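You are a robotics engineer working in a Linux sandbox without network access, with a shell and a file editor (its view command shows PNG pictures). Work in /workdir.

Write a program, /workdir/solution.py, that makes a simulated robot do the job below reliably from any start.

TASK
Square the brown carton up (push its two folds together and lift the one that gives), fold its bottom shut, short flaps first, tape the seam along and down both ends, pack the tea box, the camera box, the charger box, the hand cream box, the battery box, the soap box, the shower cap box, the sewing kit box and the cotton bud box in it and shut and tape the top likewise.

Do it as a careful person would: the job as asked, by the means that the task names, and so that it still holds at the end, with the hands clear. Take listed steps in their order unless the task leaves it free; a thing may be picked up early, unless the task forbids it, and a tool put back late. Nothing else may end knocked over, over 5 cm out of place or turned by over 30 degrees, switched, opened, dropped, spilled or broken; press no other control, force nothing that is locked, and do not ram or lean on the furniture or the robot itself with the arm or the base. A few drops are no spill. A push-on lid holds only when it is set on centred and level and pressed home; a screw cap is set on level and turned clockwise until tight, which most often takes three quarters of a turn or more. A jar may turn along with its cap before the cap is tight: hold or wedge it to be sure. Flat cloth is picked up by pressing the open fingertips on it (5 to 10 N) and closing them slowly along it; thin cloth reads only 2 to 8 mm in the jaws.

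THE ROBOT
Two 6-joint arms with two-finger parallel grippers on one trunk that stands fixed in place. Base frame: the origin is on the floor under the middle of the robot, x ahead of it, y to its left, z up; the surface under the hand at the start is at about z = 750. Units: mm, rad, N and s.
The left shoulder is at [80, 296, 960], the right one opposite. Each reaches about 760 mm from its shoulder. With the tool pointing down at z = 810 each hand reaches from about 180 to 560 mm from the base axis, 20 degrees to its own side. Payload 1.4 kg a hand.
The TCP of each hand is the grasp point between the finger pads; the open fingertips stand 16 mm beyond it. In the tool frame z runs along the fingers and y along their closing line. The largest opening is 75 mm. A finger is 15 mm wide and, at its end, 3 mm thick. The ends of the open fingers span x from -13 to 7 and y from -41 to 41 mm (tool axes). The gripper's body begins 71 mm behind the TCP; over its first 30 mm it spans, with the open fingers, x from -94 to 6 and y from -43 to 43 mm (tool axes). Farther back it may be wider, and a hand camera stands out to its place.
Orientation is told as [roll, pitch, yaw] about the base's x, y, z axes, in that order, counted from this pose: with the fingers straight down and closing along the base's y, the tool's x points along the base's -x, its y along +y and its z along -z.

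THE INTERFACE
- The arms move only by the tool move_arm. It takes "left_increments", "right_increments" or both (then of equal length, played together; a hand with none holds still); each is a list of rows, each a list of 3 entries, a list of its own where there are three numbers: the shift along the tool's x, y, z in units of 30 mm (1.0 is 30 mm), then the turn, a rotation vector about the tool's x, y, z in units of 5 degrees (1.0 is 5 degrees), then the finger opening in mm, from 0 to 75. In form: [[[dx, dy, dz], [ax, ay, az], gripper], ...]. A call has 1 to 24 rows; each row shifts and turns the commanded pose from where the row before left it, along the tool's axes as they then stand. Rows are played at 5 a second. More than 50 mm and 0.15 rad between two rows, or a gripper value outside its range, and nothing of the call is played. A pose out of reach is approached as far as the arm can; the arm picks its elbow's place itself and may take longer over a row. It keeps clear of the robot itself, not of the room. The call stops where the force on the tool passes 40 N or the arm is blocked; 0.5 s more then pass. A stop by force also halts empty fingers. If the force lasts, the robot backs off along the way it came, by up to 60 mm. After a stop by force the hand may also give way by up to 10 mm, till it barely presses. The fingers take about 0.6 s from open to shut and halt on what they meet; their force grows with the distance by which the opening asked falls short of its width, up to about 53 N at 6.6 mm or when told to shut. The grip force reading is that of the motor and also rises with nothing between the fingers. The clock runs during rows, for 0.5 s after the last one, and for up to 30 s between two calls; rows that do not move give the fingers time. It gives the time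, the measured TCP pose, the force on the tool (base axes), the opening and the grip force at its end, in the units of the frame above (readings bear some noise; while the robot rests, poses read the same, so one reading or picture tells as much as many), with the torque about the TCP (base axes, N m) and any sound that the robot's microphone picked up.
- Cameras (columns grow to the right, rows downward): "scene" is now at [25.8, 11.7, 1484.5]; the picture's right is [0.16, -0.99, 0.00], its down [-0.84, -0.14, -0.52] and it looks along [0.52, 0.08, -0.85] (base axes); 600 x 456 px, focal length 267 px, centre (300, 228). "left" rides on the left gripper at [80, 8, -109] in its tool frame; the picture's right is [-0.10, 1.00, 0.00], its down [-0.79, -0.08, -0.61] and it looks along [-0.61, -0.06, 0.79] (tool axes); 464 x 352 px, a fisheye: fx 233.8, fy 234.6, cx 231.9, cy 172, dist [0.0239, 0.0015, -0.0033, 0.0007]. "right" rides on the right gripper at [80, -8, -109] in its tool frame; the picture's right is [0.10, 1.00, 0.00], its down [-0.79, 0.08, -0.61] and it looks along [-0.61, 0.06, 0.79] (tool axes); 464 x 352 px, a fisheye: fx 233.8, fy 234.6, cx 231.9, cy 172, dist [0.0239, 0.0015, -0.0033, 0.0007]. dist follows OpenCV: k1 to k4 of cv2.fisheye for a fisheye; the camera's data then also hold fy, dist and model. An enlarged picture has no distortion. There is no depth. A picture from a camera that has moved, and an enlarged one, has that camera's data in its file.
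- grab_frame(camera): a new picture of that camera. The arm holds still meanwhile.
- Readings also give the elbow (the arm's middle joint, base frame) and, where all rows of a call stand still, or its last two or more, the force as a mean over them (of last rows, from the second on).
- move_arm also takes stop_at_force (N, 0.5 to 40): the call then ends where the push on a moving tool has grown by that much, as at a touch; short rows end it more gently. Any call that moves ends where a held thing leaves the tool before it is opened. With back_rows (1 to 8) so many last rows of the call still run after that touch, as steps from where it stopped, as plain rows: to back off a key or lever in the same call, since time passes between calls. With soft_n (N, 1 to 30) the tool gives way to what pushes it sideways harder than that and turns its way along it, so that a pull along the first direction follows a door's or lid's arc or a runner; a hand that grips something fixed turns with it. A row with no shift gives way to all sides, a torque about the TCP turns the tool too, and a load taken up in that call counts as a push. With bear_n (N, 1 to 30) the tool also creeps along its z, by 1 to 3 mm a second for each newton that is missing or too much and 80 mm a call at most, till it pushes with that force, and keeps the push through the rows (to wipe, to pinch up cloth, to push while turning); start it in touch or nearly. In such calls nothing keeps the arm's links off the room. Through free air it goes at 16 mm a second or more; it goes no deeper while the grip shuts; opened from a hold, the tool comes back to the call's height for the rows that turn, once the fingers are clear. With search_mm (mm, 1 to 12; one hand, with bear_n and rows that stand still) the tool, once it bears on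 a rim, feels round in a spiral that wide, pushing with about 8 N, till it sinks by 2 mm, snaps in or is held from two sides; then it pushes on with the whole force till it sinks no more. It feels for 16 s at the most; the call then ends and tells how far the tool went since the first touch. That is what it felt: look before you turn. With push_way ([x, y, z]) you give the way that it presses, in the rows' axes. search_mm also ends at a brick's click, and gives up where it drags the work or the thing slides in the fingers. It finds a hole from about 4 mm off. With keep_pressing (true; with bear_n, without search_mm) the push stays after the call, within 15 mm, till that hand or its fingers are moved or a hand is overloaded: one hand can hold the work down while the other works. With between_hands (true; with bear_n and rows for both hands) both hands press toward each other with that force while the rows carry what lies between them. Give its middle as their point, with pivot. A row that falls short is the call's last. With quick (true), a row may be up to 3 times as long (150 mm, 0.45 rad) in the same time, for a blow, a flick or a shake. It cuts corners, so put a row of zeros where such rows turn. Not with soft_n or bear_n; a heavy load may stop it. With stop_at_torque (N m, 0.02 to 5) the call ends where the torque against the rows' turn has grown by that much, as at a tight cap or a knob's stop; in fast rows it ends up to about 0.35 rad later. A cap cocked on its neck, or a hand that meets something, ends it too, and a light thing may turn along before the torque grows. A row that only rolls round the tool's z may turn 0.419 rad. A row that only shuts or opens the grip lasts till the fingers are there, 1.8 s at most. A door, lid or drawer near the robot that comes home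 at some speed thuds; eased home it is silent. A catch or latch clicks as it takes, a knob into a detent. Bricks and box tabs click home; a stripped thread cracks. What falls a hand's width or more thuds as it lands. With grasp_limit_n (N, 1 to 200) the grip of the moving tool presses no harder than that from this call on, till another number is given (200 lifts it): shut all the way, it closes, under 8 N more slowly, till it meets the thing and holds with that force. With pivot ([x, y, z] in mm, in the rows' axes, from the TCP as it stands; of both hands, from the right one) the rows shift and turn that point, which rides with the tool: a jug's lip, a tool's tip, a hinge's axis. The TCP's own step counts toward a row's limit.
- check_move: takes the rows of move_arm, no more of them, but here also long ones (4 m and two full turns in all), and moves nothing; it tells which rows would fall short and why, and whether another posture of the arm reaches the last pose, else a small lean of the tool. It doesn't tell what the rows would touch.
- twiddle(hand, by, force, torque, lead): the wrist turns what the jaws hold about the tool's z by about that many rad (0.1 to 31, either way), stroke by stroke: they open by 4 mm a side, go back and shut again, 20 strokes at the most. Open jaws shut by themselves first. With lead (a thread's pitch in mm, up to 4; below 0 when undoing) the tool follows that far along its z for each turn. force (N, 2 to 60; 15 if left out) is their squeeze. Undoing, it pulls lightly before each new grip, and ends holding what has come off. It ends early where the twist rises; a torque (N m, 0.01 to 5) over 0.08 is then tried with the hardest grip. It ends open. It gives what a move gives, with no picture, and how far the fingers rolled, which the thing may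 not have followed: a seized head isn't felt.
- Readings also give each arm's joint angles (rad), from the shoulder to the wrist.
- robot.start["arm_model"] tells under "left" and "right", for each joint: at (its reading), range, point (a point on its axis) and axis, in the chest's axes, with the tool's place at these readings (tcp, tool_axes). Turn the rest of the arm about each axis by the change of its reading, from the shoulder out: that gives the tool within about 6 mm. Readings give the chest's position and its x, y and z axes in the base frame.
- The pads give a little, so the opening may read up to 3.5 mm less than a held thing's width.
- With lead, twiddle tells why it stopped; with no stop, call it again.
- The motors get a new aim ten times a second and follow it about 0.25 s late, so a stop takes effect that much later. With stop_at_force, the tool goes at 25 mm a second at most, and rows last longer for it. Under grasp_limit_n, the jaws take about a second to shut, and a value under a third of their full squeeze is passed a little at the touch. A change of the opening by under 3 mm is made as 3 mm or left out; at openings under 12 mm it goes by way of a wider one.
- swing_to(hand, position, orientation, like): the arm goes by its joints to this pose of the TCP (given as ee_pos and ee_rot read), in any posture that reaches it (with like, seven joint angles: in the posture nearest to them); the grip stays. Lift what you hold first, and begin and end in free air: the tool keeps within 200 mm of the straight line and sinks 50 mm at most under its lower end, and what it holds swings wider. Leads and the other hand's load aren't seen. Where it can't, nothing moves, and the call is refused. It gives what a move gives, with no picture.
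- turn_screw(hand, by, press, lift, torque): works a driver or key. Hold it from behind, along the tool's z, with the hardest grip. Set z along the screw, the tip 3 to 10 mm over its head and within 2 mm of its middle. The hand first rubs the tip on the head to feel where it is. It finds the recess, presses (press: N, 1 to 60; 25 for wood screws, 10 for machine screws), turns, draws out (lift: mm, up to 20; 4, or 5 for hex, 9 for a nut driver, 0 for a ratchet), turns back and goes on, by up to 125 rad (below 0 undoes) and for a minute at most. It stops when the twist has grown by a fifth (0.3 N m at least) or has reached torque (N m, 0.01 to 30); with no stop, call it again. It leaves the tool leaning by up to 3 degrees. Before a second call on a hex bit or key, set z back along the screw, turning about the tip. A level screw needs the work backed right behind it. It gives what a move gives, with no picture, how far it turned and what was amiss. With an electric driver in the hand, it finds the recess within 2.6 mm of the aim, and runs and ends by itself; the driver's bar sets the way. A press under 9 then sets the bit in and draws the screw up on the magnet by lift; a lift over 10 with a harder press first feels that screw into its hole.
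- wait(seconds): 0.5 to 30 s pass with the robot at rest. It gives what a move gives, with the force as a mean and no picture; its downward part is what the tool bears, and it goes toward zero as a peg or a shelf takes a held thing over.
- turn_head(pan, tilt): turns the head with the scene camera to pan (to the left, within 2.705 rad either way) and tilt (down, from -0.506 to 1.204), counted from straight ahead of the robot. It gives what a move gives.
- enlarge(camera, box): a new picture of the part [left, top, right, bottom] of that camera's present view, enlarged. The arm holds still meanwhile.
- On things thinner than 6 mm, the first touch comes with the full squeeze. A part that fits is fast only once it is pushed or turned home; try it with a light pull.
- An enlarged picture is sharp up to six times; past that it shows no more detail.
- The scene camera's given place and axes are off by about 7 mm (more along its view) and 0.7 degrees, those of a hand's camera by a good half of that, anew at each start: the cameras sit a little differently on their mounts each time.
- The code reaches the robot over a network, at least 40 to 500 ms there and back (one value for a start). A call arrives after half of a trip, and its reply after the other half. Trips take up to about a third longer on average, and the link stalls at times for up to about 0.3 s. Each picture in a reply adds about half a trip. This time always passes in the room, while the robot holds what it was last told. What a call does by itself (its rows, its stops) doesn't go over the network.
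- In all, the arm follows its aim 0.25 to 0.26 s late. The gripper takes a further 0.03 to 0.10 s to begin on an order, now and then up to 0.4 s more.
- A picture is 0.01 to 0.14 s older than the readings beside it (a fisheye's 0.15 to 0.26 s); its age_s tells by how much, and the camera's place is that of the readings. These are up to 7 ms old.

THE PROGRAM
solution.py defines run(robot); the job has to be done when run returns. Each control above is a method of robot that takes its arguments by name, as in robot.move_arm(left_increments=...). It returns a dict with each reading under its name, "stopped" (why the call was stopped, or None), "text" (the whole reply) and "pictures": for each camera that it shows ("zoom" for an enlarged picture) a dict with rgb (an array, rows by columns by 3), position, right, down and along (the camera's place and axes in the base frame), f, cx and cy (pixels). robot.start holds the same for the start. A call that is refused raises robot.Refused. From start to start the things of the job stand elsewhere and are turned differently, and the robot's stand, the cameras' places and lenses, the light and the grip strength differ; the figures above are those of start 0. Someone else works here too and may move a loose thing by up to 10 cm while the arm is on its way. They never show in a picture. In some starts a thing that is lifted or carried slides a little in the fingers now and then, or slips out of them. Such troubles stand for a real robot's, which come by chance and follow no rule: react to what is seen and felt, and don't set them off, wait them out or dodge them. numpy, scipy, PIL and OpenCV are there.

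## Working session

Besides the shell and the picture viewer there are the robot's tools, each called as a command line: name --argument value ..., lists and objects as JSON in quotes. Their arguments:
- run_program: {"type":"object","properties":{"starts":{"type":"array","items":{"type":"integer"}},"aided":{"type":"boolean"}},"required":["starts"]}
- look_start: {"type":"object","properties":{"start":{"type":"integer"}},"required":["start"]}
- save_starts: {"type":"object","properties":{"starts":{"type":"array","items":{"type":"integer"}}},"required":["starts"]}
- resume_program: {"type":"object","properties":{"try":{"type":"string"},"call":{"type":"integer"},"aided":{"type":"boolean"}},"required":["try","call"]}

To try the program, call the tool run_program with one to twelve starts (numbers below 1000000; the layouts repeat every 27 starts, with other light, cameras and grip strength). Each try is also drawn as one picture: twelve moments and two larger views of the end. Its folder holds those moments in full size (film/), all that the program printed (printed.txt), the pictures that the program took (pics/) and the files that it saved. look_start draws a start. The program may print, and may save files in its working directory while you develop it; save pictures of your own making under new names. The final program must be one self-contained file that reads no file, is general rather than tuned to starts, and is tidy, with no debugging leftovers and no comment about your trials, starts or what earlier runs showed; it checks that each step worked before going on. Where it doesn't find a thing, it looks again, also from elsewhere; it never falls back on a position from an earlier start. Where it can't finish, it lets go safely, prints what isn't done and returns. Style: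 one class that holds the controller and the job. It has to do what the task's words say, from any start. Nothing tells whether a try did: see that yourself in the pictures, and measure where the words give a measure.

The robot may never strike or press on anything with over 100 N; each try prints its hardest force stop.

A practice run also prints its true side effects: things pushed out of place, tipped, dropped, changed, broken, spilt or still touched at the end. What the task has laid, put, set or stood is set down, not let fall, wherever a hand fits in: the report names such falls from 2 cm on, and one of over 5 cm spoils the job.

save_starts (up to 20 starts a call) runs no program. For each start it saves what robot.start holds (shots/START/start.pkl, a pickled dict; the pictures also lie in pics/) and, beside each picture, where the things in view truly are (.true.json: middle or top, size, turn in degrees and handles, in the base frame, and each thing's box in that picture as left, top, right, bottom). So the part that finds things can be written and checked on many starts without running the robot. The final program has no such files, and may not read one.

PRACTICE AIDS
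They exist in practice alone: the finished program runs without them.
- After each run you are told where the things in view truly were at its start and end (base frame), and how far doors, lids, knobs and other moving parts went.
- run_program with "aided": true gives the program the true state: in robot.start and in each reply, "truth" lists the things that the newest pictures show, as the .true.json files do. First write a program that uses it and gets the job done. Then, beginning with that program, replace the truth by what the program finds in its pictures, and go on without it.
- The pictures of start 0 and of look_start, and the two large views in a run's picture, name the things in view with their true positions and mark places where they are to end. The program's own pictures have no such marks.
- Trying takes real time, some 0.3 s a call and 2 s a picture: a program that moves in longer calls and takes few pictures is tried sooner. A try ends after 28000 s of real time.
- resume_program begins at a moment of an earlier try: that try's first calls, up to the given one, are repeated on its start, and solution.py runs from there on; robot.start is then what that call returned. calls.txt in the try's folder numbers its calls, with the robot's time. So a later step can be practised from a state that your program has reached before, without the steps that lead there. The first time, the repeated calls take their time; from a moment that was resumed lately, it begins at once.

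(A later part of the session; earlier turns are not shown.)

```bash
cd /workdir && sed -n 330,830p tmp/final.py
```

```text
def likeness(view, name, box, table_tint):
    """How much a box's top has its tint, from 0 to 1."""
    top = project(view, corners(box, _ALONG, _ALONG, (1,)))
    ring = project(view, box.centre - box.half[2] * Z + 62 * heading(np.arange(0, 360, 10)))
    table = np.r_[table_tint, np.percentile(sample(view.sharp, ring)[:, 2], 70) - 0.03]
    return np.exp(-tint_miss(view, name, np.median(sample(view.sharp, top), 0), table) ** 2 / 12)


def ground_tint(view):
    """The commonest hue of a hand camera's view, which is the table's."""
    return np.median(view.sharp[len(view.clear) // 3:, :, :2][view.clear[len(view.clear) // 3:] > 0], 0)


def find_table(view):
    """The free part of the table's top by its front edge and its left end, and its tint."""
    def edge_score(poses, reach):
        edge = (grid((0,), range(-495, 400, 10), (TABLE,)) + poses[:, None, :1] * X) @ turn(Z, -poses[:, 1])
        step, seen = steps(view, edge.reshape(len(poses), -1, 10, 3), reach)
        return (contrast(step) * seen).sum(1)

    tint = np.median(sample(view.sharp, project(view, grid(range(480, 700, 10), range(50, 330, 10), (TABLE,)))), 0)
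    unlike = norm(view.sharp[..., :2] - tint[:2])
    like = (np.float32(unlike < 0.08) * (view.sharp[..., 2] > tint[2] - 0.45) - 0.5) * view.clear
    poses = grid(range(100, 420, 4), range(-52, 53, 2))
    across = grid((-30, -18, -6, 6, 18, 30), range(-450, 451, 30), (TABLE,))
    pixels = project(view, (across + poses[:, None, :1] * X) @ turn(Z, -poses[:, 1]))
    distance, yaw = climb(edge_score, poses[(sample(like, pixels) @ np.sign(across[:, 0])).argmax()], (4, 1))[0]
    strip = grid(distance + vec(12, 24, 36), range(350, 850, 4), (TABLE,)).reshape(3, -1, 3)
    on_table = sample(unlike, project(view, strip @ turn(Z, -yaw))).min(0) < 0.13
    end = strip[0, np.cumsum(on_table - 0.85).argmax(), 1]
    return Block(turn(Z, yaw) @ vec(distance + 256, end - 600, TABLE), yaw, vec(252, 600, 100)), tint[:2]


def find_box(view, name, half, table, table_tint, taken):
    """Searches the table, but for the blocks taken, for a box with these half sizes. Gives the best match and its score."""
    outline = np.clip(corners(table, (-1, 1), (-1, 1), (0,))[:, :2], (-130, -730), (850, 600))
    xs, ys = map(np.arange, outline.min(0), outline.max(0), (4, 4))
    points = grid(xs, ys, (TABLE + 2 * half[2],)).reshape(len(xs), len(ys), 3)
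    pixels = project(view, points)
    tints = sample(view.sharp, pixels)
    around = np.dstack([np.broadcast_to(table_tint, (len(xs), len(ys), 2)), cv2.medianBlur(np.uint8(tints[..., 2] * 40), 35) / 40])
    like = np.exp(-tint_miss(view, name, tints, around) ** 2 / 2) * sample(view.clear, pixels)
    blobs = (cv2.blur(like, (9, 9)) - cv2.blur(like, (29, 29))) * (gap(table, points) < -38)
    for block in taken:
        blobs *= gap(block, points * (1, 1, 0) + (TABLE + 9) * Z) > 0
    best = None, 0
    for _ in range(4):
        peak = np.unravel_index(blobs.argmax(), blobs.shape)
        if blobs[peak] < 0.1:
            break
        blobs[norm(points - points[peak]) < 45] = 0
        tries = grid(*[np.arange(-18, 19, 6)] * 2, (-half[2],), np.arange(0, 180, 12)) + np.r_[points[peak], 0]
        scores = box_score(view, half, tries[:, :3], turn(Z, tries[:, 3]), 3)
        for quarter in (tries[:, 3] < 90, tries[:, 3] >= 90):
            start = tries[quarter][scores[quarter].argmax()]
            box, score = fit_box(view, Block(start[:3], start[3], half), (3, 3, 0, 7))
            score *= likeness(view, name, box, table_tint) * (gap(table, box.centre) < -32)
            best = max(best, (box, score), key=lambda match: match[1])
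    return best


def sight(view, pixels):
    """The directions of pixels in the camera's own axes."""
    across = (pixels - view.middle) / view.focal
    radius = angle = norm(across)[..., None] + 1e-9
    if view.dist is None:
        return unit(np.concatenate([across, radius ** 0], -1))
    for _ in range(5):
        angle = radius / np.polyval([*view.dist[::-1], 1], angle ** 2)
    return np.concatenate([across / radius * np.sin(angle), np.cos(angle)], -1)


def fingertip_pixel(brightest, guess):
    """The end of the dark fingertip that points up in a hand camera's picture near a pixel."""
    pixels = guess + grid(np.arange(-22, 22, 0.25), np.arange(-22, 22, 0.25))[:, ::-1].reshape(176, 176, 2)
    patch = np.exp(sample(brightest, pixels))
    dark, light = np.percentile(patch, (4, 60))
    labels, sizes = cv2.connectedComponentsWithStats(np.uint8(patch <= 0.72 * dark + 0.28 * light + 0.01))[1:3]
    finger = pixels[labels == 1 + sizes[1:, cv2.CC_STAT_AREA].argmax()]
    top = finger[:, 1].min()
    return vec(finger[finger[:, 1] < top + 3, 0].mean(), top)


def refine(residuals, doubt):
    """The corrections, each expected within its doubt, that make the residual vectors small; outliers weigh less."""
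    x = np.zeros(len(doubt))
    for scale in (8, 4, 2, 1, 1, 1):
        now = residuals(x)
        weight = np.repeat(1 / np.hypot(1, norm(now) / scale), 3) / 0.8
        slopes = np.stack([(residuals(x + step) - now).ravel() for step in np.eye(len(x)) * 1e-3], 1) / 1e-3
        x -= np.linalg.lstsq(np.r_[slopes * weight[:, None], np.diag(1 / doubt)],
                             np.r_[now.ravel() * weight, x / doubt], rcond=None)[0]
    return x


def carton_panels(x, stance):
    """The corners of the walls and flaps for rows of (x, y, z, yaw, shear, the four folds at the open end)."""
    lying, shut = stance
    u, v = heading(x[:, 3] - 90), heading(x[:, 3])
    mouth, across = (-v, Z + 0 * v) if lying else (Z + 0 * v, v)
    shear = x[:, 4:5]
    slant = u * cos(shear) + across * sin(shear)
    middle = x[:, :3] + Z * (5 + 84 * np.abs(sin(shear)) if lying else 52 if shut else 136)
    square = (u * sin(shear) - across * cos(shear))
    panels = []
    for i, (along, half, out, apart) in enumerate(((slant, 85, -square, -120 * u), (slant, 85, square, 120 * u),
                                                   (u, 120, -across, -85 * slant), (u, 120, across, 85 * slant))):
        centre, (height, inset) = middle + apart + 2.5 * out, (46.6, 5) if i < 2 else (51, 2)
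        strips = [(centre - height * mouth, centre + height * mouth, half + 1)]
        for end, fold in (1, x[:, 5 + i, None]), (-1, 90.0 * shut):
            hinge = centre + end * height * mouth
            strips.append((hinge, hinge + (136 - height) * (end * mouth * cos(fold) - out * sin(fold)), half - inset))
        panels += [np.stack([a - w * along, a + w * along, b + w * along, b - w * along], 1) for a, b, w in strips]
    return np.stack(panels, 1)


def _segments():
    """Short stretches of all panels' edges, as weights of the panels' corners."""
    corners, found = np.eye(48).reshape(12, 4, 48), []
    for panel, side in grid(range(12), range(4)).astype(int):
        if side or panel % 3:
            share = np.linspace(0.04, 0.96, 10 if side % 2 else 20).reshape(-1, 5, 1)
            found += list(corners[panel, side] * (1 - share) + corners[panel, (side + 1) % 4] * share)
    return np.array(found)


SEGMENTS = _segments()


def unhidden(eye, points, panels):
    """Which points no panel hides from the eye."""
    frame = np.stack([panels[:, 1] - panels[:, 0], panels[:, 3] - panels[:, 0]], -1)
    normal = unit(np.cross(frame[..., 0], frame[..., 1]))
    inward = np.linalg.inv(np.concatenate([frame, normal[..., None]], -1))
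    start, end = (np.einsum('kij,...kj->...ki', inward, p[..., None, :] - panels[:, 0]) for p in (eye, points))
    crossing = start + (end - start) * (start[..., 2:] / (start[..., 2:] - end[..., 2:] + 1e-9))
    covers = (start[..., 2] * end[..., 2] < 0) & (np.abs(end[..., 2]) > 3) & (np.abs(crossing[..., :2] - 0.5) < 0.52).all(-1)
    return ~covers.any(-1)


def normals(pixels):
    return unit(pixels[:, -1] - pixels[:, 0] + 1e-6)[:, ::-1] * (1, -1)


def snap(view, lines, x, start, spread, reach):
    """Moves the parameters x so that the lines(x) come to lie on edges within reach pixels of them."""
    probes = np.eye(len(x)) * 0.1
    pixels = project(view, lines(x + np.r_[probes[:1] * 0, probes]))
    normal = normals(pixels[0])
    slopes = ((pixels[1:] - pixels[0]).mean(2) * normal).sum(-1).T / 0.1 * spread
    offsets = np.arange(-reach - 1, reach + 1.1, 0.5)
    band = pixels[0][:, None] + offsets[:, None, None] * normal[:, None, None]
    profile, seen = sample(view.sharp, band).mean(2), sample(view.clear, band).min((1, 2)) > 0.99
    strength = contrast(profile[:, 4:] - profile[:, :-4]) * np.exp(-(offsets[2:-2] / reach) ** 2 / 2) * seen[:, None]
    offset, trust = offsets[2:-2][strength.argmax(1)], np.maximum(strength.max(1) - 0.2, 0)
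    step = np.zeros(len(x))
    for scale in reach, reach / 2, 1.2, 1.2:
        weight = trust / (1 + ((offset - slopes @ step) / scale) ** 2)
        step = np.linalg.lstsq(np.r_[slopes * weight[:, None], np.eye(len(x))],
                               np.r_[offset * weight, (start - x) / spread], rcond=None)[0]
    return x + step * spread


def fit_carton(view, brown, stance, start, spread):
    """The carton's parameters that match the picture, first by its brown area, then by its edges.

    Also gives how many of the picture's edges it explains, and as its quality the share of its own edges that show."""
    def cover(corners):
        mask = np.zeros(small.shape, np.uint8)
        for panel in np.clip(corners * 4, -9000, 9000).astype(np.int32):
            cv2.fillConvexPoly(mask, panel, 1, shift=4)
        return mask

    def area_score(tries, _):
        areas = [small[cover(corners) > 0].sum() for corners in project(view, carton_panels(tries, stance))]
        return areas - 3 * norm((tries - start) / spread) ** 2

    def lines(tries):
        return (segments.reshape(-1, 48) @ carton_panels(tries, stance).reshape(-1, 48, 3)).reshape(len(tries), -1, 5, 3)

    small = ((brown - 0.5) * view.clear)[::4, ::4]
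    x = climb(area_score, start, spread, 16, 150)[0]
    for reach in 12, 9, 6, 4, 3, 2:
        panels = carton_panels(x[None], stance)[0]
        segments = SEGMENTS[unhidden(view.position, SEGMENTS @ panels.reshape(48, 3), panels).all(1)]
        x = snap(view, lines, x, start, spread, reach)
    inside = cover(project(view, panels))
    around = cv2.dilate(inside, np.ones((9, 9))) - cv2.dilate(inside, np.ones((3, 3)))
    filled = (small * inside > 0).sum() > 2.3 * (small * inside < 0).sum() and (small * around > 0).sum() < around.sum() / 4
    step, seen = steps(view, lines(x[None])[0], 1.5)
    quality = filled * (np.clip(contrast(step) / 0.6, 0, 1) * seen).sum() / (seen.sum() + 1)
    edges = cv2.Canny(np.uint8(np.clip(cv2.GaussianBlur(view.sharp[..., 2], (0, 0), 1) * 80 - 200, 0, 255)), 10, 22)
    drawn = cv2.polylines(0 * edges, project(view, lines(x[None])[0]).astype(np.int32), False, 1, 6)
    return Fit((edges * drawn * view.clear > 0).sum() * (1 + filled), quality, stance, x)


def evidence(view, stance, x):
    """How much longer the carton's edges that show in the picture are than those that should and do not."""
    panels = carton_panels(x[None], stance)[0]
    lines = SEGMENTS @ panels.reshape(48, 3)
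    pixels = project(view, lines[unhidden(view.position, lines, panels).sum(1) > 3])
    band = pixels[:, None] + np.arange(-4, 5)[:, None, None] * normals(pixels)[:, None, None]
    profile, seen = sample(view.sharp, band), sample(view.clear, band).min((1, 2)) > 0.99
    shows = np.clip(2 * contrast(np.median(profile[:, 2:] - profile[:, :-2], 2)).max(1) - 1, -1, 1)
    canvas = 0 * view.clear
    for i in sorted(np.flatnonzero(seen), key=shows.item):
        cv2.polylines(canvas, [pixels[i].astype(np.int32)], False, float(shows[i]), 5)
    return canvas.sum() / 5


def other_folds(view, stance, x):
    """The standing carton's parameters with other folds if the picture clearly shows those; else None."""
    best = evidence(view, stance, x) + 170, None
    for folds, flaps, least in ((0, 0, *np.clip(x[7:], -5, 5) * (x[7:] < 12)), (5, 6), -54), ((88, 88, 40, 40), (7, 8), -6):
        guess = np.r_[x[:5], folds]
        for i in flaps * 2:
            tries = [np.r_[guess[:i], fold, guess[i + 1:]] for fold in range(least, 91, 4)]
            score, guess = max(((evidence(view, stance, each), each) for each in tries), key=lambda match: match[0])
        best = max(best, (score, guess), key=lambda match: match[0])
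    return best[1]


def brownness(view, table, table_tint):
    """1 where the picture has the carton's colours, 0 where not; 0.5 where the floor before the table might have them."""
    red, blue = np.moveaxis(view.sharp[..., :2] - table_tint, -1, 0)
    brown = (red > 0.1) & (red < 0.48) & (np.abs(blue + 1.35 * red) < 0.04 + 0.4 * red) | orangeness(view, table_tint)
    beyond = np.ones_like(view.clear)
    hide(view._replace(clear=beyond), corners(table, (-2.2, -1), (-1, 0, 1), (0,)))
    return np.minimum(brown, 0.5 + beyond)


def orangeness(view, table_tint):
    red, blue = np.moveaxis(view.sharp[..., :2] - table_tint, -1, 0)
    return (red > 0.3) & (red - blue > 1.0)


def taped_share(view, table_tint, middle, yaw):
    """How much of the seam through the middle of a carton's shut end is covered with tape."""
    seam = middle + grid(range(-10, 11, 10), range(-110, 111, 5), (7,)) @ turn(Z, -yaw)
    return sample(np.float32(orangeness(view, table_tint)), project(view, seam)).reshape(3, -1).max(0).mean()


def end_is_taped(view, middle, yaw):
    """Whether a strip of another colour runs down the middle of the left wall, from a carton's shut end."""
    def colour(*across):
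        return sample(view.sharp, project(view, middle + grid(across, (124,), range(-44, -8, 3)) @ turn(Z, -yaw)))

    difference = colour(-14, -8, -3, 3, 8, 14) - colour(-50, -42, -35, 35, 42, 50)
    return norm(difference.reshape(6, 3, 4, 3).mean((0, 2))).min() > 0.07


def ring(radius, angles):
    """Points on the upper face of the lying gun's roll, from the place on the handle where it is gripped."""
    return vec(82, 25, 24) + radius * heading(angles)


def gun_block(grip, yaw):
    """The space that the lying gun takes up."""
    return Block(grip + turn(Z, yaw) @ vec(46, 18, 0), yaw, vec(154, 63, 30))


def find_gun(view):
    """The grip and yaw of the lying tape gun by its blue hub and handle and its orange roll, and how well they match."""
    def share(mask, places, yaws, points):
        pixels = project(view, places[:, None] + points @ turn(Z, -yaws))
        return (sample(mask, pixels).sum(1)) / (sample(view.clear, pixels).sum(1) + 0.1 * len(points))

    def edge_score(x, reach):
        axes = turn(Z, x[:, 3])
        step, seen = steps(view, x[:, None, None, :3] + rims @ axes.transpose(0, 2, 1)[:, None], reach)
        return (contrast(step) * seen).mean(1) + box_score(view, vec(60, 11, 16), x[:, :3] + axes @ vec(-48, 0, -1), axes, reach)

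    warmth = view.sharp[..., 0] - view.sharp[..., 1]
    warmth -= np.median(warmth[view.clear > 0])
    blue, orange = np.float32(warmth < -0.3) * view.clear, np.float32(warmth > 0.3) * view.clear
    around, handle = np.arange(0, 360, 24), grid(np.arange(-100, 5, 8), (-5, 5), (12,))
    places = grid(np.arange(-60, 820, 7), np.arange(-830, -120, 7), (GUN_GRIP,))
    hubs = share(blue, places, 0, ring(27, around)) * share(orange, places, 0, ring(46, around))
    yaws = np.arange(-180, 180, 3)
    places = places[hubs.argmax()] + ring(0, 0) - ring(0, 0) @ turn(Z, -yaws)
    handles = share(blue, places, yaws, handle)
    best = np.argmax(np.convolve(handles, np.ones(3), 'same'))
    rims = np.concatenate([ring(radius, around[:, None] + np.linspace(-10, 10, 7)) for radius in (37.5, 55)])
    x = climb(edge_score, (*places[best], yaws[best]), (5, 5, 0, 3), 15)[0]
    return x[:3], x[3], min(hubs.max(), handles[best])


def find_roller(view, guess, R, doubt, table_tint):
    """How far from a guess the held gun's roller is, by its dark near end, and how well that matches.

    R are the hand's axes, and the rows of doubt are the shifts that are to be expected."""
    def score(tries, _):
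        def share(*radii):
            points = np.concatenate([radius * heading(np.arange(0, 360, 20)) for radius in radii]) - 26 * Z
            return sample(dark, project(view, guess + tries[:, None] @ doubt + points @ R.T)).mean(1)
        return share(4, 8, 10) - 0.7 * share(17, 21) - 0.015 * norm(tries) ** 2

    grey, level = norm(view.sharp[..., :2] - table_tint) < 0.25, view.sharp[..., 2]
    dark = np.float32(grey & (level < np.percentile(level, 80) - 0.7))
    x, match = climb(score, np.zeros(len(doubt)), np.full(len(doubt), 1.1), 16, 200)
    return x @ doubt, match
class Packer:
    """The controller and the job. A step that cannot be done raises RuntimeError."""

    def __init__(self, robot):
        self.robot = robot
        self.reading = robot.start
        self.sounds, self.boxes, self.fixtures, self.occupied = [], {}, {}, []
        self.tried, self.unseen, self.stacks = Counter(), Counter(), Counter()
        self.gun, self.gun_home, self.headroom, self.astray, self.taken = None, None, 1025, set(), {}
        self.packer, self.flat_place, self.gun_place = LEFT, None, None
        self.squared = self.creased = self.sealed = self.taped = self.upright = False
        self.offset = {hand: np.zeros(6) for hand in HANDS}
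        self.mount = {camera: np.zeros(6) for camera in (*HANDS, 'scene')}
        self.trim = {hand: np.zeros(6) for hand in HANDS}
        self.felt = {hand: np.zeros(6) for hand in HANDS}
        self.drift = {hand: np.zeros(6) for hand in HANDS}
        self.contact = {hand: TIP for hand in HANDS}
        self.load = {hand: (0.0, ZERO) for hand in HANDS}
        self.sent = {hand: self.read_pose(hand) for hand in HANDS}
        self.want = {hand: way(*self.pose(hand), min(75.0, self.opening(hand))) for hand in HANDS}

    # ---------------------------------------------------------------- readings

    def call(self, control, **arguments):
        reply = getattr(self.robot, control)(**arguments)
        if 'left_ee_pos' in reply:
            self.reading = reply
        self.sounds += [line for line in reply['text'].split('\n') if line.startswith('heard')]
        return reply

    def read_pose(self, hand):
        R = Rotation.from_euler('xyz', self.reading[hand + '_ee_rot']).as_matrix() @ DOWN
        return vec(*self.reading[hand + '_ee_pos']), R

    def joints(self, hand):
        return inverse(hand, *self.read_pose(hand))[0] + self.offset[hand] + self.felt[hand] - PLAY * self.drift[hand]

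    def pose(self, hand):
        return forward(hand, self.joints(hand))

    def opening(self, hand):
        return self.reading[hand + '_opening']

    # ---------------------------------------------------------------- motion

    def filled(self, hand, path):
        ways = [self.want[hand]]
        for step in path if isinstance(path, list) else [path]:
            ways.append(tuple(old if new is None else new for old, new in zip(ways[-1], step)))
        return ways

    def move(self, step=30, by_joints=False, fragile=False, pressing=False, **paths):
        """Takes the hands through their waypoints together."""
        ways = {hand: self.filled(hand, path) for hand, path in paths.items()}
        rows = {hand: [] for hand in ways}
        for i in range(1, max(map(len, ways.values()))):
            legs = {hand: (w[min(i - 1, len(w) - 1)], w[min(i, len(w) - 1)]) for hand, w in ways.items()}
            count = 1
            for hand, (a, b) in legs.items():
                p, R = forward(hand, self.leg(hand, a, b, 16, by_joints))
                angle = norm(rotvec(R[1:] @ R[:-1].transpose(0, 2, 1))).max()
                count = max(count, 16 * norm(np.diff(p, axis=0)).max() / step, 16 * angle / min(0.13, step / 130),
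                            norm(b[3] - a[3]) / 4, 4 * (abs(b[2] - a[2]) > 2))
            count = int(np.ceil(count - 0.01))
            for hand, (a, b) in legs.items():
                q = self.leg(hand, a, b, count, by_joints)
                rows[hand] += [(q[k], b[2], a[3] + (b[3] - a[3]) * k / count) for k in range(1, count + 1)]
        self.play(rows, fragile, pressing)

    def swing(self, step=42, **paths):
        """A longer move through free air, after which what was learnt at the last place no longer holds."""
        for hand in paths:
            self.trim[hand], self.felt[hand] = np.zeros((2, 6))
        self.move(step, by_joints=True, **{hand: self.skirted(hand, path, True) for hand, path in paths.items()})
        for hand in self.astray & set(paths):
            self.astray.remove(hand)
            self.restate(hand)

    def skirted(self, hand, path, by_joints):
        """The path, drawn in and up toward the arm's base where the hand would brush the leaflet."""
        def room(p, R, *_):
            return hand_gap(self.fixtures['leaflet'], p, R, self.load[hand][0] > 0)

        if 'leaflet' not in self.fixtures:
            return path
        ways, around = self.filled(hand, path), []
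        needed = np.clip(min(room(*ways[0]), room(*ways[-1])) - 10, 0, 25)
        for a, b in zip(ways, ways[1:]):
            for k, (p, R) in enumerate(zip(*forward(hand, self.leg(hand, a, b, 20, by_joints)[1:])), 1):
                if room(p, R) < needed:
                    places = p + np.outer(range(0, 400, 10), unit((arm_base(hand) - p) * (1, 1, 0)) + 0.8 * Z)
                    around.append(loose_way(hand, places[np.argmax(room(places, R) > needed + 15)], R, b[2]))
                elif k == 20:
                    around.append(b)
        return around

    def restate(self, hand):
        """Gives a hand its commanded pose outright, which is known only roughly after a call that ended early."""
        p, R = self.sent[hand]
        try:
            self.call('swing_to', hand=hand, position=p.tolist(), like=self.reading[hand + '_joint angles'],
                      orientation=Rotation.from_matrix(R @ DOWN).as_euler('xyz').tolist())
        except self.robot.Refused:
            self.astray.add(hand)

    @staticmethod
    def leg(hand, a, b, count, by_joints):
        share = np.linspace(0, 1, count + 1)[:, None]
        if by_joints:
            q, margin = inverse(hand, np.array([a[0], b[0]]), np.array([a[1], b[1]]))
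            q = q[0] + share * (q[1] - q[0])
        else:
            R = a[1] @ Rotation.from_rotvec(share * rotvec(a[1].T @ b[1])).as_matrix()
            q, margin = inverse(hand, a[0] + share * (b[0] - a[0]), R)
        if margin[1:].min() < min(margin[0], 0) - 0.06:
            raise RuntimeError(f'the {hand} hand cannot reach {np.round(b[0])}')
        return np.clip(q, LOW, HIGH)

    def aims(self, hand, rows):
        """The poses to command for rows of (joints, grip, force), allowing for softness and friction."""
        q = np.array([row[0] for row in rows])
        weight, centre = self.load[hand]
        extra = give(hand, q, np.array([row[2] for row in rows]), self.contact[hand])
        extra += give(hand, q, weight * Z, centre) + self.trim[hand] - self.offset[hand] - self.felt[hand]
        last = inverse(hand, *self.want[hand][:2])[0]
        for i, now in enumerate(q):
            self.drift[hand] = np.clip(self.drift[hand] + (now - last) / 0.003, -1, 1)
            extra[i] += (LAG + PLAY) * self.drift[hand]
            last = now
        return list(zip(*forward(hand, np.clip(q + extra, LOW + 0.003, HIGH - 0.003))))

    def play(self, rows, fragile, pressing):
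        """Sends rows to the arms. A lost grip ends it only if fragile, a jolt only if not pressing."""
        total = len(next(iter(rows.values())))
        done = stops = 0
        while done < total:
            part = {hand: rows[hand][done:done + 20] for hand in rows}
            aims = {hand: self.aims(hand, part[hand]) for hand in part}
            steps, source = self.increments(aims, part)
            for first in range(0, len(source), 24):
                reply = self.call('move_arm', **{hand + '_increments': steps[hand][first:first + 24] for hand in part})
                short = re.findall(r'(left|right) hand out of reach.*?row (\d+).*?short by ([\d.]+) mm', reply['text'])
                halt = re.search(r'row (\d+)', reply['stopped'] or '')
                row = int(halt[1]) if halt else int(short[0][1]) if short else 24
                last = source[min(first + row, len(source)) - 1]
                if short or reply['stopped']:
                    break
            for hand in part:
                q, grip, force = part[hand][last]
                self.want[hand] = (*forward(hand, q), grip, force)
                self.sent[hand] = aims[hand][last]
            done += last + 1
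            if reply['stopped']:
                stops += 1
                self.astray.update(HANDS)
                self.sent = {hand: self.read_pose(hand) for hand in HANDS}
                harmless = not fragile if 'left the tool' in reply['stopped'] else pressing and 'force' in reply['stopped']
                if stops > 3 or not harmless:
                    self.halt(reply['stopped'].split(';')[0])
                for hand in HANDS:
                    rows.setdefault(hand, [(inverse(hand, *self.want[hand][:2])[0], *self.want[hand][2:])] * total)
                done -= 1
            elif short:
                for hand, _, _ in short:
                    self.astray.add(hand)
                    extra = inverse(hand, *self.sent[hand])[0] - part[hand][last][0]
                    self.sent[hand] = forward(hand, self.joints(hand) + extra)
                if max(float(gap) for _, _, gap in short) > 25:
                    self.halt('a hand could not get there')

    def halt(self, reason):
        for hand in HANDS:
            self.want[hand] = way(*self.pose(hand), self.want[hand][2])
        raise RuntimeError(reason)

    def increments(self, aims, rows):
        """Commanded poses as rows of move_arm, split where too long, and the pose that each row leads to."""
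        steps, source, last = {hand: [] for hand in aims}, [], dict(self.sent)
        for i in range(len(next(iter(aims.values())))):
            gaps = {hand: (aims[hand][i][0] - last[hand][0], rotvec(last[hand][1].T @ aims[hand][i][1]))
                    for hand in aims}
            count = int(max(max(norm(shift) / 49, norm(twist) / 0.148) for shift, twist in gaps.values())) + 1
            source += [i] * count
            for hand, (shift, twist) in gaps.items():
                for k in range(count):
                    R = last[hand][1] @ Rotation.from_rotvec(twist * k / count).as_matrix()
                    steps[hand].append([(R.T @ shift / count / 30).tolist(),
                                        (np.degrees(twist) / count / 5).tolist(), float(rows[hand][i][1])])
                last[hand] = aims[hand][i]
        return steps, source

    def miss(self, hand):
        """From where the hand's working point is to where it is wanted."""
        (p, R), (q, Q) = self.pose(hand), self.want[hand][:2]
        return q - p + (Q - R) @ self.contact[hand]

    def retrim(self, hand):
        """Trims the commands of a hand in free air by what its joints miss, and gives that."""
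        miss = inverse(hand, *self.want[hand][:2])[0] - self.joints(hand)
```

```bash
cd /workdir && sed -n 830,1300p tmp/final.py
```

```text
        miss = inverse(hand, *self.want[hand][:2])[0] - self.joints(hand)
        sent = inverse(hand, *self.sent[hand])[0]
        self.trim[hand] = np.clip(self.trim[hand] + np.clip(0.9 * miss, LOW - sent, HIGH - sent), -0.1, 0.1)
        return miss

    def settle(self, *hands, tolerance=2.5):
        """Brings hands in free air to read where they are wanted."""
        for _ in range(3):
            off = [hand for hand in hands if norm(self.miss(hand)) > tolerance]
            if not off:
                return
            for hand in off:
                self.drift[hand] = np.clip(self.drift[hand] + self.retrim(hand) / 0.008, -1, 1)
            self.move(**dict.fromkeys(off, way()))

    def correct(self, hand, shift):
        """Takes a hand to be that far from where it reads."""
        p, R = self.pose(hand)
        self.felt[hand] = self.felt[hand] + inverse(hand, p + shift, R)[0] - inverse(hand, p, R)[0]

    def feel(self, hand, normal, limit=15):
        """Corrects a hand's readings by the face that it presses on, which is where the hand is wanted."""
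        self.correct(hand, normal * np.clip(self.miss(hand) @ normal, -limit, limit))

    def shifted(self, hand, shift, grip=None):
        return way(self.want[hand][0] + shift, None, grip)

    def withdrawn(self, hand, distance):
        p, R = self.want[hand][:2]
        return loose_way(hand, p - distance * R[:, 2], R)

    def relax(self):
        """Takes the strain out of both arms: they are to stay where they are."""
        self.move(**{hand: way(*self.pose(hand)) for hand in HANDS})

    # ---------------------------------------------------------------- looking

    def view_of(self, camera, picture):
        """The picture with its camera's corrected pose, and the robot marked as hiding things."""
        view, mount = make_view(picture), self.mount[camera]
        if camera == 'scene':
            view = view._replace(position=view.position + view.axes @ mount[:3], axes=view.axes @ spin(mount[3:]))
        else:
            (read_p, read_R), (p, R) = self.read_pose(camera), self.pose(camera)
            view = view._replace(position=p + R @ (read_R.T @ (view.position - read_p) + mount[:3]),
                                 axes=R @ spin(mount[3:]) @ read_R.T @ view.axes)
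        for hand in HANDS:
            p, R = self.pose(hand)
            finger, other, body, camera_part = hand_parts(self.opening(hand))
            for part in finger, other, grid((-97, 0), (-75, 75), (-62, -90)):
                hide(view, p + part @ R.T)
            if hand != camera:
                ball = unit(grid(*[(-1, -0.4, 0.4, 1)] * 3)) * 55
                wrist, elbow = p - R @ vec(44, 0, 200), vec(*self.reading[hand + '_elbow'])
                for part in (p + body @ R.T, p + np.r_[camera_part, [(0, 0, -120)]] @ R.T,
                             np.r_[wrist + ball, elbow + ball], np.r_[elbow + ball, arm_base(hand) + ball]):
                    hide(view, part)
        return view

    def look(self, camera):
        return self.view_of(camera, self.call('grab_frame', camera=camera)['pictures'][camera])

    def zoom(self, centre, radius):
        """The head camera's enlarged view of a place."""
        whole = 2 * self.head.middle + 1
        half = whole / whole[0] * min(self.head.focal[0] * radius / norm(centre - self.head.position) * 1.35, whole[0] / 2)
        middle = np.clip(project(self.head, centre), half, whole - half)
        reply = self.call('enlarge', camera='scene', box=[int(edge) for edge in (*(middle - half), *(middle + half))])
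        view = self.view_of('scene', reply['pictures']['zoom'])
        hide(view, corners(PLATFORM, (0, 0.9), (-0.96, 0.96), (0.8,)))
        return view

    def overlook(self, attempt):
        """The right hand camera's view from high up, farther round to the right with each attempt."""
        out = heading(-9 - 36 * (attempt % 3))
        self.swing(right=tip_way(np.r_[(arm_base(RIGHT) + 260 * out)[:2], self.headroom], tool_axes(0.3 * out - Z, -out)))
        return self.look(RIGHT)

    def spot_box(self, view, name, sides=1):
        """The best match for a box in a view, and its score: where it was, lying anywhere free, or tipped over."""
        was, tint = self.boxes.get(name), self.table_tint if view.dist is None else ground_tint(view)
        best = None, 0
        if was:
            box, score = fit_box(view, was, (5, 5, 0, 5))
            best = box, 1.25 * score * likeness(view, name, box, tint)
        taken = [block for other, block in self.obstacles(name).items() if other != 'flat']
        if name in PALE:  # A patch of table between other boxes has a pale box's tint, and edges all round.
            view = view._replace(clear=view.clear.copy())
            for other in self.boxes.keys() - {name}:
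                hide(view, corners(self.boxes[other], *[(-1, 1)] * 3))
        for side in range(sides * (best[1] < 1.2)):
            box, score = find_box(view, name, np.roll(BOXES[name], side) / 2, self.table, tint, taken)
            if box and was:
                score *= 0.8 if norm(box.centre - was.centre) < 130 else 0.7
            best = max(best, (box, score * (0.85 if side else 1)), key=lambda match: match[1])
        return best

    def find_boxes(self, *needed):
        """Looks for the boxes on the table. Those that are not needed keep their places if they are hidden."""
        best = dict.fromkeys((*self.boxes, *needed), (None, 0))
        for attempt in range(4):
            views = [self.zoom(vec(*place, TABLE), 270 + 40 * attempt) for place in ((480, 270), (560, -110))]
            if attempt and self.flat_place:
                views += self.look(LEFT), self.overlook(attempt - (self.packer == LEFT))
                self.park(RIGHT)
            for view, name in product(views, best):
                if 'carton' in self.fixtures:
                    hide(view, corners(self.fixtures['carton'], (-0.9, 0.9), (-0.74, 0.74), (0, 0.95)))
                if best[name][1] < 1.4 and (name in needed or not attempt):
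                    best[name] = max(best[name], self.spot_box(view, name, 3 if attempt else 1), key=lambda match: match[1])
            found = {name: box for name, (box, score) in best.items() if score > 0.9 - 0.07 * attempt * (name in needed)}
            if set(needed) <= set(found):
                return self.boxes.update(found)
            self.park(aside=(60, -60, -120, 0)[attempt])
        raise RuntimeError('cannot find the ' + ', '.join(set(needed) - set(found)) + ' box')

    def see_carton(self, place, spread, *states):
        """Finds the carton near a place (x, y, yaw, shear) in one of the states (lying, upright, folds); sets the frame."""
        def sealed(fit):
            return self.sealed and min(fit.x[5:]) > 70

        def merit(fit):
            tape = 0.4 + 1.6 * taped_share(view, self.table_tint, fit.x[:3] + RIM[fit.stance[1]] * Z, fit.x[3])
            return fit.explained * (0.1 + fit.quality) ** 2 * (tape if sealed(fit) else 1) * (1.12 if fit is fits[0] else 1)

        place, spread = np.insert(vec(*place), 2, TABLE), np.insert(vec(*spread), 2, 0) + 0.01
        shifts = np.pad(np.r_[[ZERO], 45 * heading(np.arange(0, 360, 90))], ((0, 0), (0, 6)))
        for attempt in range(4):
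            guesses = [(state[:2], np.r_[place, state[2]]) for state in states]
            view = self.zoom(np.mean([carton_panels(x[None], stance) for stance, x in guesses], (0, 1, 2, 3)), 200 + 2 * spread[0])
            brown = brownness(view, self.table, self.table_tint)
            fit = fit_carton(view, brown, *guesses[0], spread)
            if len(states) > 1 or fit.quality < 0.74:
                fits = [fit_carton(view, brown, stance, x + shift, spread) for stance, x in guesses for shift in shifts]
                fit = max(fits, key=merit)
            refolded = None if fit.stance[0] or sealed(fit) else other_folds(view, fit.stance, fit.x)
            if refolded is not None:
                fit = fit_carton(view, brown, fit.stance, refolded, np.minimum(spread, (8, 8, 0.01, 3, 3, 3, 3, 3, 3)))
            if fit.quality > 0.66 - 0.03 * attempt and norm(fit.x[:2] - place[:2]) < 60:
                break
            place[:2], spread[[0, 1, 3]], spread[5:] = fit.x[:2], (45, 45, 15), np.minimum(2 * spread[5:], 12)
        else:
            raise RuntimeError('cannot make out the carton')
        (self.lying, self.upright), self.shear, self.folds, self.sealed = fit.stance, fit.x[4], fit.x[5:], sealed(fit)
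        shift = -85 * cos(self.shear) * heading(fit.x[3] - 90) if self.lying else RIM[self.upright] * Z
        self.set_frame(fit.x[:3] + shift, fit.x[3])

    def see_standing(self, folds, doubt, moved=12):
        """Finds the standing carton again, given how doubtful its folds and its place are."""
        spread = moved, moved, moved / 2.5, 0 if self.taped else moved / 2.4, *np.broadcast_to(doubt, 4)
        self.see_carton((*self.origin[:2], self.yaw, 90), spread, (False, self.upright, folds))

    def see_squared(self, *states, doubt=3):
        """Finds the squared carton when it may have slid or tipped into one of the states."""
        self.see_carton((*self.origin[:2], self.yaw, 90), (22, 22, 9, 0 if self.taped else 20, *[doubt] * 4), *states)

    def see_anew(self):
        """Finds out how the squared carton is after a mishap."""
        self.sealed |= self.taped and not self.upright
        states = [(False, self.upright, folds) for folds in ((SHUT,) if self.sealed else (OPEN, SPLAYED)) + (SPRUNG,)]
        if not self.stacks:
            states += [(True, self.taped, OPEN)] + [(False, True, OPEN)] * self.taped
        self.see_squared(*dict.fromkeys(states), doubt=5)

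    def see_flat(self, centre, spread):
        yaw = self.flat.yaw if 'flat' in self.fixtures else self.table.yaw
        self.see_carton((*centre[:2], yaw, 2), (spread, spread, 18, 0, *OPEN), (True, False, OPEN))
        self.flat = self.fixtures['flat'] = Block(self.at(85, 0, 0), self.yaw, vec(136, 205, 12))

    def on_table(self, ahead, left):
        """A point given from the middle of the table's front edge."""
        return self.table.centre + turn(Z, self.table.yaw) @ vec(ahead - 256, left, 0)

    def see_table(self):
        """Finds the table, and with it the leaflet on it and the wall and the door's lever beside it."""
        self.head = self.look('scene')
        self.table, self.table_tint = find_table(self.head)
        for name, (ahead, left, *half, lean) in FIXTURES.items():
            self.fixtures[name] = Block(self.on_table(ahead, left), self.table.yaw, vec(*half), lean)

    def take_stock(self):
        """Finds the boxes and the carton, and calibrates the arms and cameras on the boxes."""
        self.rise()
        self.call('turn_head', pan=0, tilt=1.0)
        self.see_table()
        self.find_boxes(*[name for name in BOXES if name not in PALE])
        self.find_boxes(*PALE)
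        self.see_flat(self.on_table(165, -55), 60)
        self.calibrate({hand: self.survey(hand) for hand in HANDS})
        self.see_table()
        self.see_flat(self.flat.centre, 15)
        self.lay_out()

    def lay_out(self):
        """Chooses where the carton is squared, where the tape gun lies ready, and on which hand's side the boxes wait."""
        askew = max(-10 - self.table.yaw, 0)
        lane = np.clip(self.origin[1] - 30, -130, -75) + 2.2 * askew
        self.flat_place = vec(500 - 0.8 * askew, lane, TABLE), -0.56 * askew
        for azimuth in np.arange(np.degrees(np.arcsin((lane - 215) / 450)), -90, -2):
            self.gun_place = np.r_[(arm_base(RIGHT) + 450 * heading(azimuth))[:2], GUN_GRIP], azimuth + 70
            if gap(self.fixtures['leaflet'], corners(gun_block(*self.gun_place), (-1, 0, 1), (-1, 1), (0,))).min() > 40:
                break
        self.packer = max(HANDS, key=lambda hand: len(self.stowing_spots(hand, 15)))

    # ---------------------------------------------------------------- calibration

    def vantage(self, hand, pitch, roll):
        """The pose with that wrist from which the hand's camera sees most of the boxes near by."""
        p = grid(np.arange(340, 620, 30), SIDE[hand] * np.arange(-30, 330, 30), (915,))
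        out = heading(bearing((p - arm_base(hand)).T))
        R = tool_axes(out * cos(pitch) - Z * sin(pitch), -out) @ turn(Z, roll * SIDE[hand])
        local = (np.array([box.centre for box in self.boxes.values()]) - p[:, None]) @ R - vec(80, 0, -109)
        tilt, aside = np.degrees(np.arctan2(-local[..., 0], local[..., 2])), np.abs(unit(local)[..., 1])
        worth = (tilt > 2) * (tilt < 45) * (aside < 0.65) * np.where(tilt > 28, 0.4, 1) * 300 / np.maximum(norm(local), 260)
        best = np.argmax(worth.sum(1) - 0.1 * self.awkwardness(hand, '', p, R, 75)[0])
        return way(p[best], R[best], 75)

    def sightings(self, view):
        """Where the boxes in a hand camera's view are, as the camera's present pose has it."""
        def outline(box):
            return box.centre + EDGES[:, ::3].reshape(-1, 3) * box.half @ turn(Z, -box.yaw)

        def open_to_view(name, box):
            rays = outline(box) + np.linspace(0, 0.5, 12)[:, None, None] * (view.position - outline(box))
            free = np.min([gap(other, rays).min(0) for key, other in self.boxes.items() if key != name], 0) > 0
            return (free * sample(view.clear, project(view, outline(box)))).mean()

        def score(x, reach):
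            Q = spin(x[:, :3])
            return sum(box_score(view, box.half, view.position + x[:, 3:] + Q @ (box.centre - view.position),
                                 Q @ turn(Z, box.yaw), reach) for box in near.values())

        near = {name: box for name, box in self.boxes.items()
                if norm(box.centre - view.position) < 480 and open_to_view(name, box) > 0.5}
        if len(near) < 2:
            return {}
        x = climb(score, np.zeros(6), (2.5, 2.5, 2.5, 8, 8, 6), 20, 240)[0]
        Q = spin(x[:3])
        given, view = view, view._replace(position=view.position - Q.T @ x[3:], axes=Q.T @ view.axes)
        fits = {name: fit_box(view, box, (3, 3, 3, 3)) for name, box in near.items() if open_to_view(name, box) > 0.8}
        return {name: given.position + Q @ (box.centre - view.position) for name, (box, score) in fits.items() if score > 1}

    def survey(self, hand):
        """What the hand's camera sees of the boxes and of its own fingertips, in the tool frame."""
        seen, views = [], []
        for pitch, roll in (80, 0), (72, -85), (52, 0), (66, 70):
            self.swing(**{hand: self.vantage(hand, pitch, roll)})
            view, (p, R) = self.look(hand), self.pose(hand)
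            views.append(view.sharp[..., 2])
            seen += [(self.joints(hand), name, RANGE * (point - view.position) @ R) for name, point in self.sightings(view).items()]
        guesses = project(view, p + FINGERTIPS @ R.T)
        pixels = np.array([fingertip_pixel(np.max(views, 0), guess) for guess in guesses])
        tips = sight(view, pixels) @ view.axes.T @ R if abs(np.diff((pixels - guesses)[:, 1])) < 6 else np.zeros((2, 3))
        self.park(hand)
        return seen, tips, (view.position - p) @ R

    def calibrate(self, surveys):
        """Finds the errors of the joints' readings and of the three cameras' mounts."""
        def boxes(error):
            eye, rays = self.head.position + self.head.axes @ error[:3], centres - self.head.position
            rays = rays @ self.head.axes @ spin(error[3:]).T @ self.head.axes.T
            return dict(zip(self.boxes, eye + rays * (centres[:, 2:] - eye[2]) / rays[:, 2:]))

        def residuals(x):
            places, parts = boxes(x[:6]), []
            for hand, error in zip(HANDS, x[6:].reshape(2, 12)):
                seen, tips, eye = surveys[hand]
                joints, names, rays = map(np.array, zip(*seen))
                p, R = forward(hand, joints + np.radians(error[:6]))
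                eye, rays = eye + error[6:9], rays @ spin(error[9:]).T
                miss = np.einsum('nji,nj->ni', R, [places[name] for name in names] - p) - eye - rays
                miss -= 0.75 * unit(rays) * (miss * unit(rays)).sum(1, keepdims=True)
                parts += [miss * 90 / norm(rays)[:, None], 2 * np.cross(FINGERTIPS - eye, tips @ spin(error[9:]).T)]
            return np.concatenate(parts)

        centres = np.array([box.centre for box in self.boxes.values()])
        x = refine(residuals, vec(4, 4, 9, *[0.4] * 3, *[0.45, 0.6, 0.8, 1.3, 1.3, 1.6, 5, 3, 6, 0.3, 0.3, 0.3] * 2))
        if np.median(norm(residuals(x))) > 2:
            raise RuntimeError('the cameras do not agree on where the boxes are')
        self.mount['scene'] = x[:6]
        self.boxes = {name: self.boxes[name]._replace(centre=centre) for name, centre in boxes(x[:6]).items()}
        for hand, error in zip(HANDS, x[6:].reshape(2, 12)):
            self.offset[hand], self.mount[hand] = np.radians(error[:6]), error[6:]
            self.want[hand] = way(*self.pose(hand), self.want[hand][2])

    # ---------------------------------------------------------------- the carton's frame

    def set_frame(self, origin, yaw):
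        """u runs to the right along the carton, v away from the robot."""
        self.origin, self.yaw, self.u, self.v = origin, yaw, heading(yaw - 90), heading(yaw)

    def at(self, a, b, z):
        return self.origin + a * self.u + b * self.v + z * Z

    def is_off(self, centre, yaw, distance=30, angle=8):
        return norm((self.origin - centre)[:2]) > distance or abs(self.yaw - yaw) > angle

    def both(self, make, *stages):
        """Paths for the two hands from make(hand, *stage)."""
        return {hand: [make(hand, *stage) for stage in stages] for hand in HANDS}

    def park(self, *hands, aside=0):
        """Takes hands up and aside, out of the head camera's view of the work."""
        paths = {}
        for hand in hands or HANDS:
            p = vec(315 - aside / 2, (340 + aside) * SIDE[hand], self.headroom)
            if 'wall' in self.fixtures:
                p[1] -= max(115 - gap(self.fixtures['wall'], p), 0)
            paths[hand] = tip_way(p, tool_axes(heading(SIDE[hand] * 10) * 0.3 - Z, -X))
        self.swing(**paths)

    def rise(self, *hands, height=None):
        """Takes hands straight up, above the carton or to a given height, and parks them."""
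        paths = {}
        for hand in hands or HANDS:
            p, R = self.want[hand][:2]
            paths[hand] = loose_way(hand, p + max((height or self.headroom) - (p + R @ TIP)[2], 0) * Z, R)
        self.swing(**paths)
        self.park(*hands)

    def release(self, hand, p):
        """Lowers what a hand holds until the TCP is at p, lets go of it and takes the hand up."""
        self.move(10, **{hand: way(p + 4 * Z)})
        self.forget(hand)
        self.move(10, pressing=True, **{hand: [way(p), way(), way(grip=min(75, self.opening(hand) + 38)), way(p + 50 * Z)]})
        self.move(**{hand: loose_way(hand, p + 130 * Z, self.want[hand][1])})

    def forget(self, hand):
        self.load[hand], self.contact[hand] = (0.0, ZERO), TIP
        self.taken.pop(hand, None)

    def put_back(self, hand):
        """Returns what a hand holds to where it was taken."""
        (p, R), (q, Q) = self.taken[hand], self.want[hand][:2]
        lift = max(985 - (q + Q @ self.contact[hand])[2], 0) * Z
        self.swing(**{hand: [loose_way(hand, q + lift, Q), loose_way(hand, p + 200 * Z, R)]})
        self.move(**{hand: way(p + 50 * Z, R)})
        self.release(hand, p)

    # ---------------------------------------------------------------- the tape gun

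    def gun_side(self):
        """Whether the right hand reaches the lying gun with its camera on the nose's side (1) or the other (-1)."""
        grip, yaw = self.gun
        return -1 if abs(wrap(yaw - bearing(grip - arm_base(RIGHT)))) < 100 else 1

    def see_gun(self, side=0):
        """Finds the lying gun with the right hand's camera, at last from above it."""
        for attempt in range(6):
            if self.gun:
                grip, nose = self.gun[0], heading(self.gun[1])
                camera = nose * (side if side and not attempt else self.gun_side())
                self.swing(right=loose_way(RIGHT, grip + 150 * Z + 22 * (nose + camera), tool_axes(-Z, camera), 75))
            grip, yaw, match = find_gun(self.look(RIGHT) if self.gun else self.overlook(attempt))
            expected, self.gun = self.gun, (grip, yaw) if match > 0.3 else None
            if expected and self.gun and self.gun_is_at(*expected, 30):
                return
        raise RuntimeError('cannot find the tape gun')

    def gun_is_at(self, grip, yaw, tolerance):
        return norm(self.gun[0] - grip) < tolerance and abs(wrap(self.gun[1] - yaw)) < tolerance / 2.3

    def grasp_gun(self, side, *places):
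        """Grasps the lying gun's handle, the hand leaning no more than it must to reach these places. Whether it holds."""
        def axes(yaw, lean, tilt):
            return turn(Z, yaw) @ turn(X, tilt) @ tool_axes(X * sin(lean) - Z * cos(lean), side * X)

        def margin(slant):
            return min(0.05, *[inverse(RIGHT, p + 50 * Z, axes(yaw, *slant))[1] for p, yaw in (self.gun, *places)])

        slants = sorted(product(range(-24, 41, 4), range(-40, 41, 5)), key=lambda slant: np.abs(slant) @ (1, 6))
        grip, R = self.gun[0], axes(self.gun[1], *(max(slants, key=margin) if places else slants[0]))
        self.limit_grip(200, RIGHT)
        self.swing(right=loose_way(RIGHT, grip + 110 * Z, R, 60))
        self.move(right=way(grip + 50 * Z, R))
        self.settle(RIGHT)
        self.move(15, right=[way(grip), way(grip=0)])
        if 18 < self.opening(RIGHT) < 25 + 30 * abs(R[2, 1]):
            self.load[RIGHT], self.taken[RIGHT] = (5.0, side * vec(54, -15, 0)), (grip, R)
            return True
        self.move(right=[way(grip=75), way(grip + 50 * Z)])
        return False

    def holds_gun(self):
        return abs(self.opening(RIGHT) - 21.5) < 3.5

    def shift_gun(self, to_grip, to_yaw):
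        """Lifts the lying gun a little and lays it down elsewhere."""
        for _ in range(5):
            self.see_gun()
            if self.gun_is_at(to_grip, to_yaw, 20):
                return self.park(RIGHT)
            self.gun_home = self.gun_home or self.gun
            if self.grasp_gun(self.gun_side(), (to_grip, to_yaw)):
                to_R = turn(Z, to_yaw - self.gun[1]) @ self.want[RIGHT][1]
                self.move(15, right=[way(self.gun[0] + 22 * Z), way(to_grip + 22 * Z, to_R)])
                self.release(RIGHT, to_grip)
                self.gun = to_grip, to_yaw
        raise RuntimeError('the tape gun does not stay in the hand')

    def set_gun_aside(self):
        self.shift_gun(*self.gun_place)

    # ---------------------------------------------------------------- squaring

    def drag(self, spots, origin, yaw):
        """Slides the carton to another place under two fingertips, the left and the right one's at spots."""
        paths = {}
        for hand, (a, b, z) in zip(HANDS, spots):
            track = [self.origin + share * (origin - self.origin) + z * Z
                     + turn(Z, self.yaw + share * (yaw - self.yaw)) @ vec(b, -a, 0) for share in (0, 0.33, 0.67, 1)]
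            p, q = track[0], track[-1]
            R = within_reach(hand, [p + 60 * Z, q + 60 * Z], tool_axes(-Z, arm_base(hand) - p), (3, 1, 2), 0.12)
            pull = 3 * unit(q - p) - 6 * Z
            paths[hand] = [tip_way(p + 60 * Z, R, 0), tip_way(p + 10 * Z, R), tip_way(p, R, 0, -6 * Z),
                           *[tip_way(point, R, 0, pull) for point in track], tip_way(q, R, 0, -4 * Z),
                           tip_way(q, R), tip_way(q + 15 * Z, R, 14), tip_way(q + 60 * Z, R)]
        self.swing(**{hand: path[0] for hand, path in paths.items()})
        self.move(**{hand: path[1] for hand, path in paths.items()})
        self.move(12, pressing=True, **{hand: path[2:] for hand, path in paths.items()})

    def place_flat(self):
        """Slides the flat carton, in short strokes, to where both hands reach its folds."""
        for _ in range(8):
            self.see_flat(self.flat.centre, 30)
            shift, angle = self.flat_place[0] - self.origin, self.flat_place[1] - self.yaw
            if norm(shift) < 18 and abs(angle) < 4:
                return
            share = 1 / max(1, norm(shift) / 110, abs(angle) / 16)
            place, yaw = self.origin + share * shift, self.yaw + share * angle
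            spots = (220, -20, 8), (180, 0, 8), (150, 25, 8), (90, 30, 8)
            self.drag([(-70, -20, 8), max(spots, key=lambda spot: min(self.at(*spot)[0], 280))], place, yaw)
            self.flat = self.flat._replace(centre=place + 85 * heading(yaw - 90), yaw=yaw)
            self.park()
        raise RuntimeError('the flat carton does not slide')

    def open_carton(self):
        self.limit_grip(200, *HANDS)
        for grips in ((3, 10), (5, 9), (0, 10), (3, 12)):
            if self.shear < AJAR:
                self.place_flat()
            lifted = self.square_up(*grips)
            self.park()
            if lifted:
                self.see_carton((*self.at(50, 0, 0)[:2], self.yaw, 50), (20, 30, 5, 30, *OPEN), (True, False, OPEN))
            if self.shear > 50:
                self.fixtures.pop('flat', None)
                self.squared = True
                return
        raise RuntimeError('the carton does not open')

    def at_fold(self, hand, a, z, force, lean, grip):
        """The edge of the upper fingertip at a fold of the flat carton; the opening sets its height over the lower one."""
        inward = self.u * SIDE[hand]
        R = tool_axes(inward * sin(lean) - Z * cos(lean) + 0.35 * self.v, -self.v)
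        edge = TIP - Y * SIDE[hand] * (3 + grip / 2)
        return way(self.at(a, -10, z + (6 + grip) * sin(lean)) - R @ edge, R, grip, force)

    def square_up(self, left_grip, right_grip):
        """Pushes the folds together, lifts the right one and takes it well past upright. Whether it gave."""
        u, shear = self.u, self.shear

        def left(a, z, force=ZERO, more=0):
            return self.at_fold(LEFT, a, z, force, 40 + more, left_grip)

        def right(a, z, force=ZERO, more=0):
            return self.at_fold(RIGHT, a, z, force, 37 + more, right_grip)

        def arc(angle, push, radius=170):
            return right(120 + radius * cos(angle), radius * sin(angle) - 6, -push * (u * cos(angle) + Z * sin(angle)),
                         -angle / 10)
```

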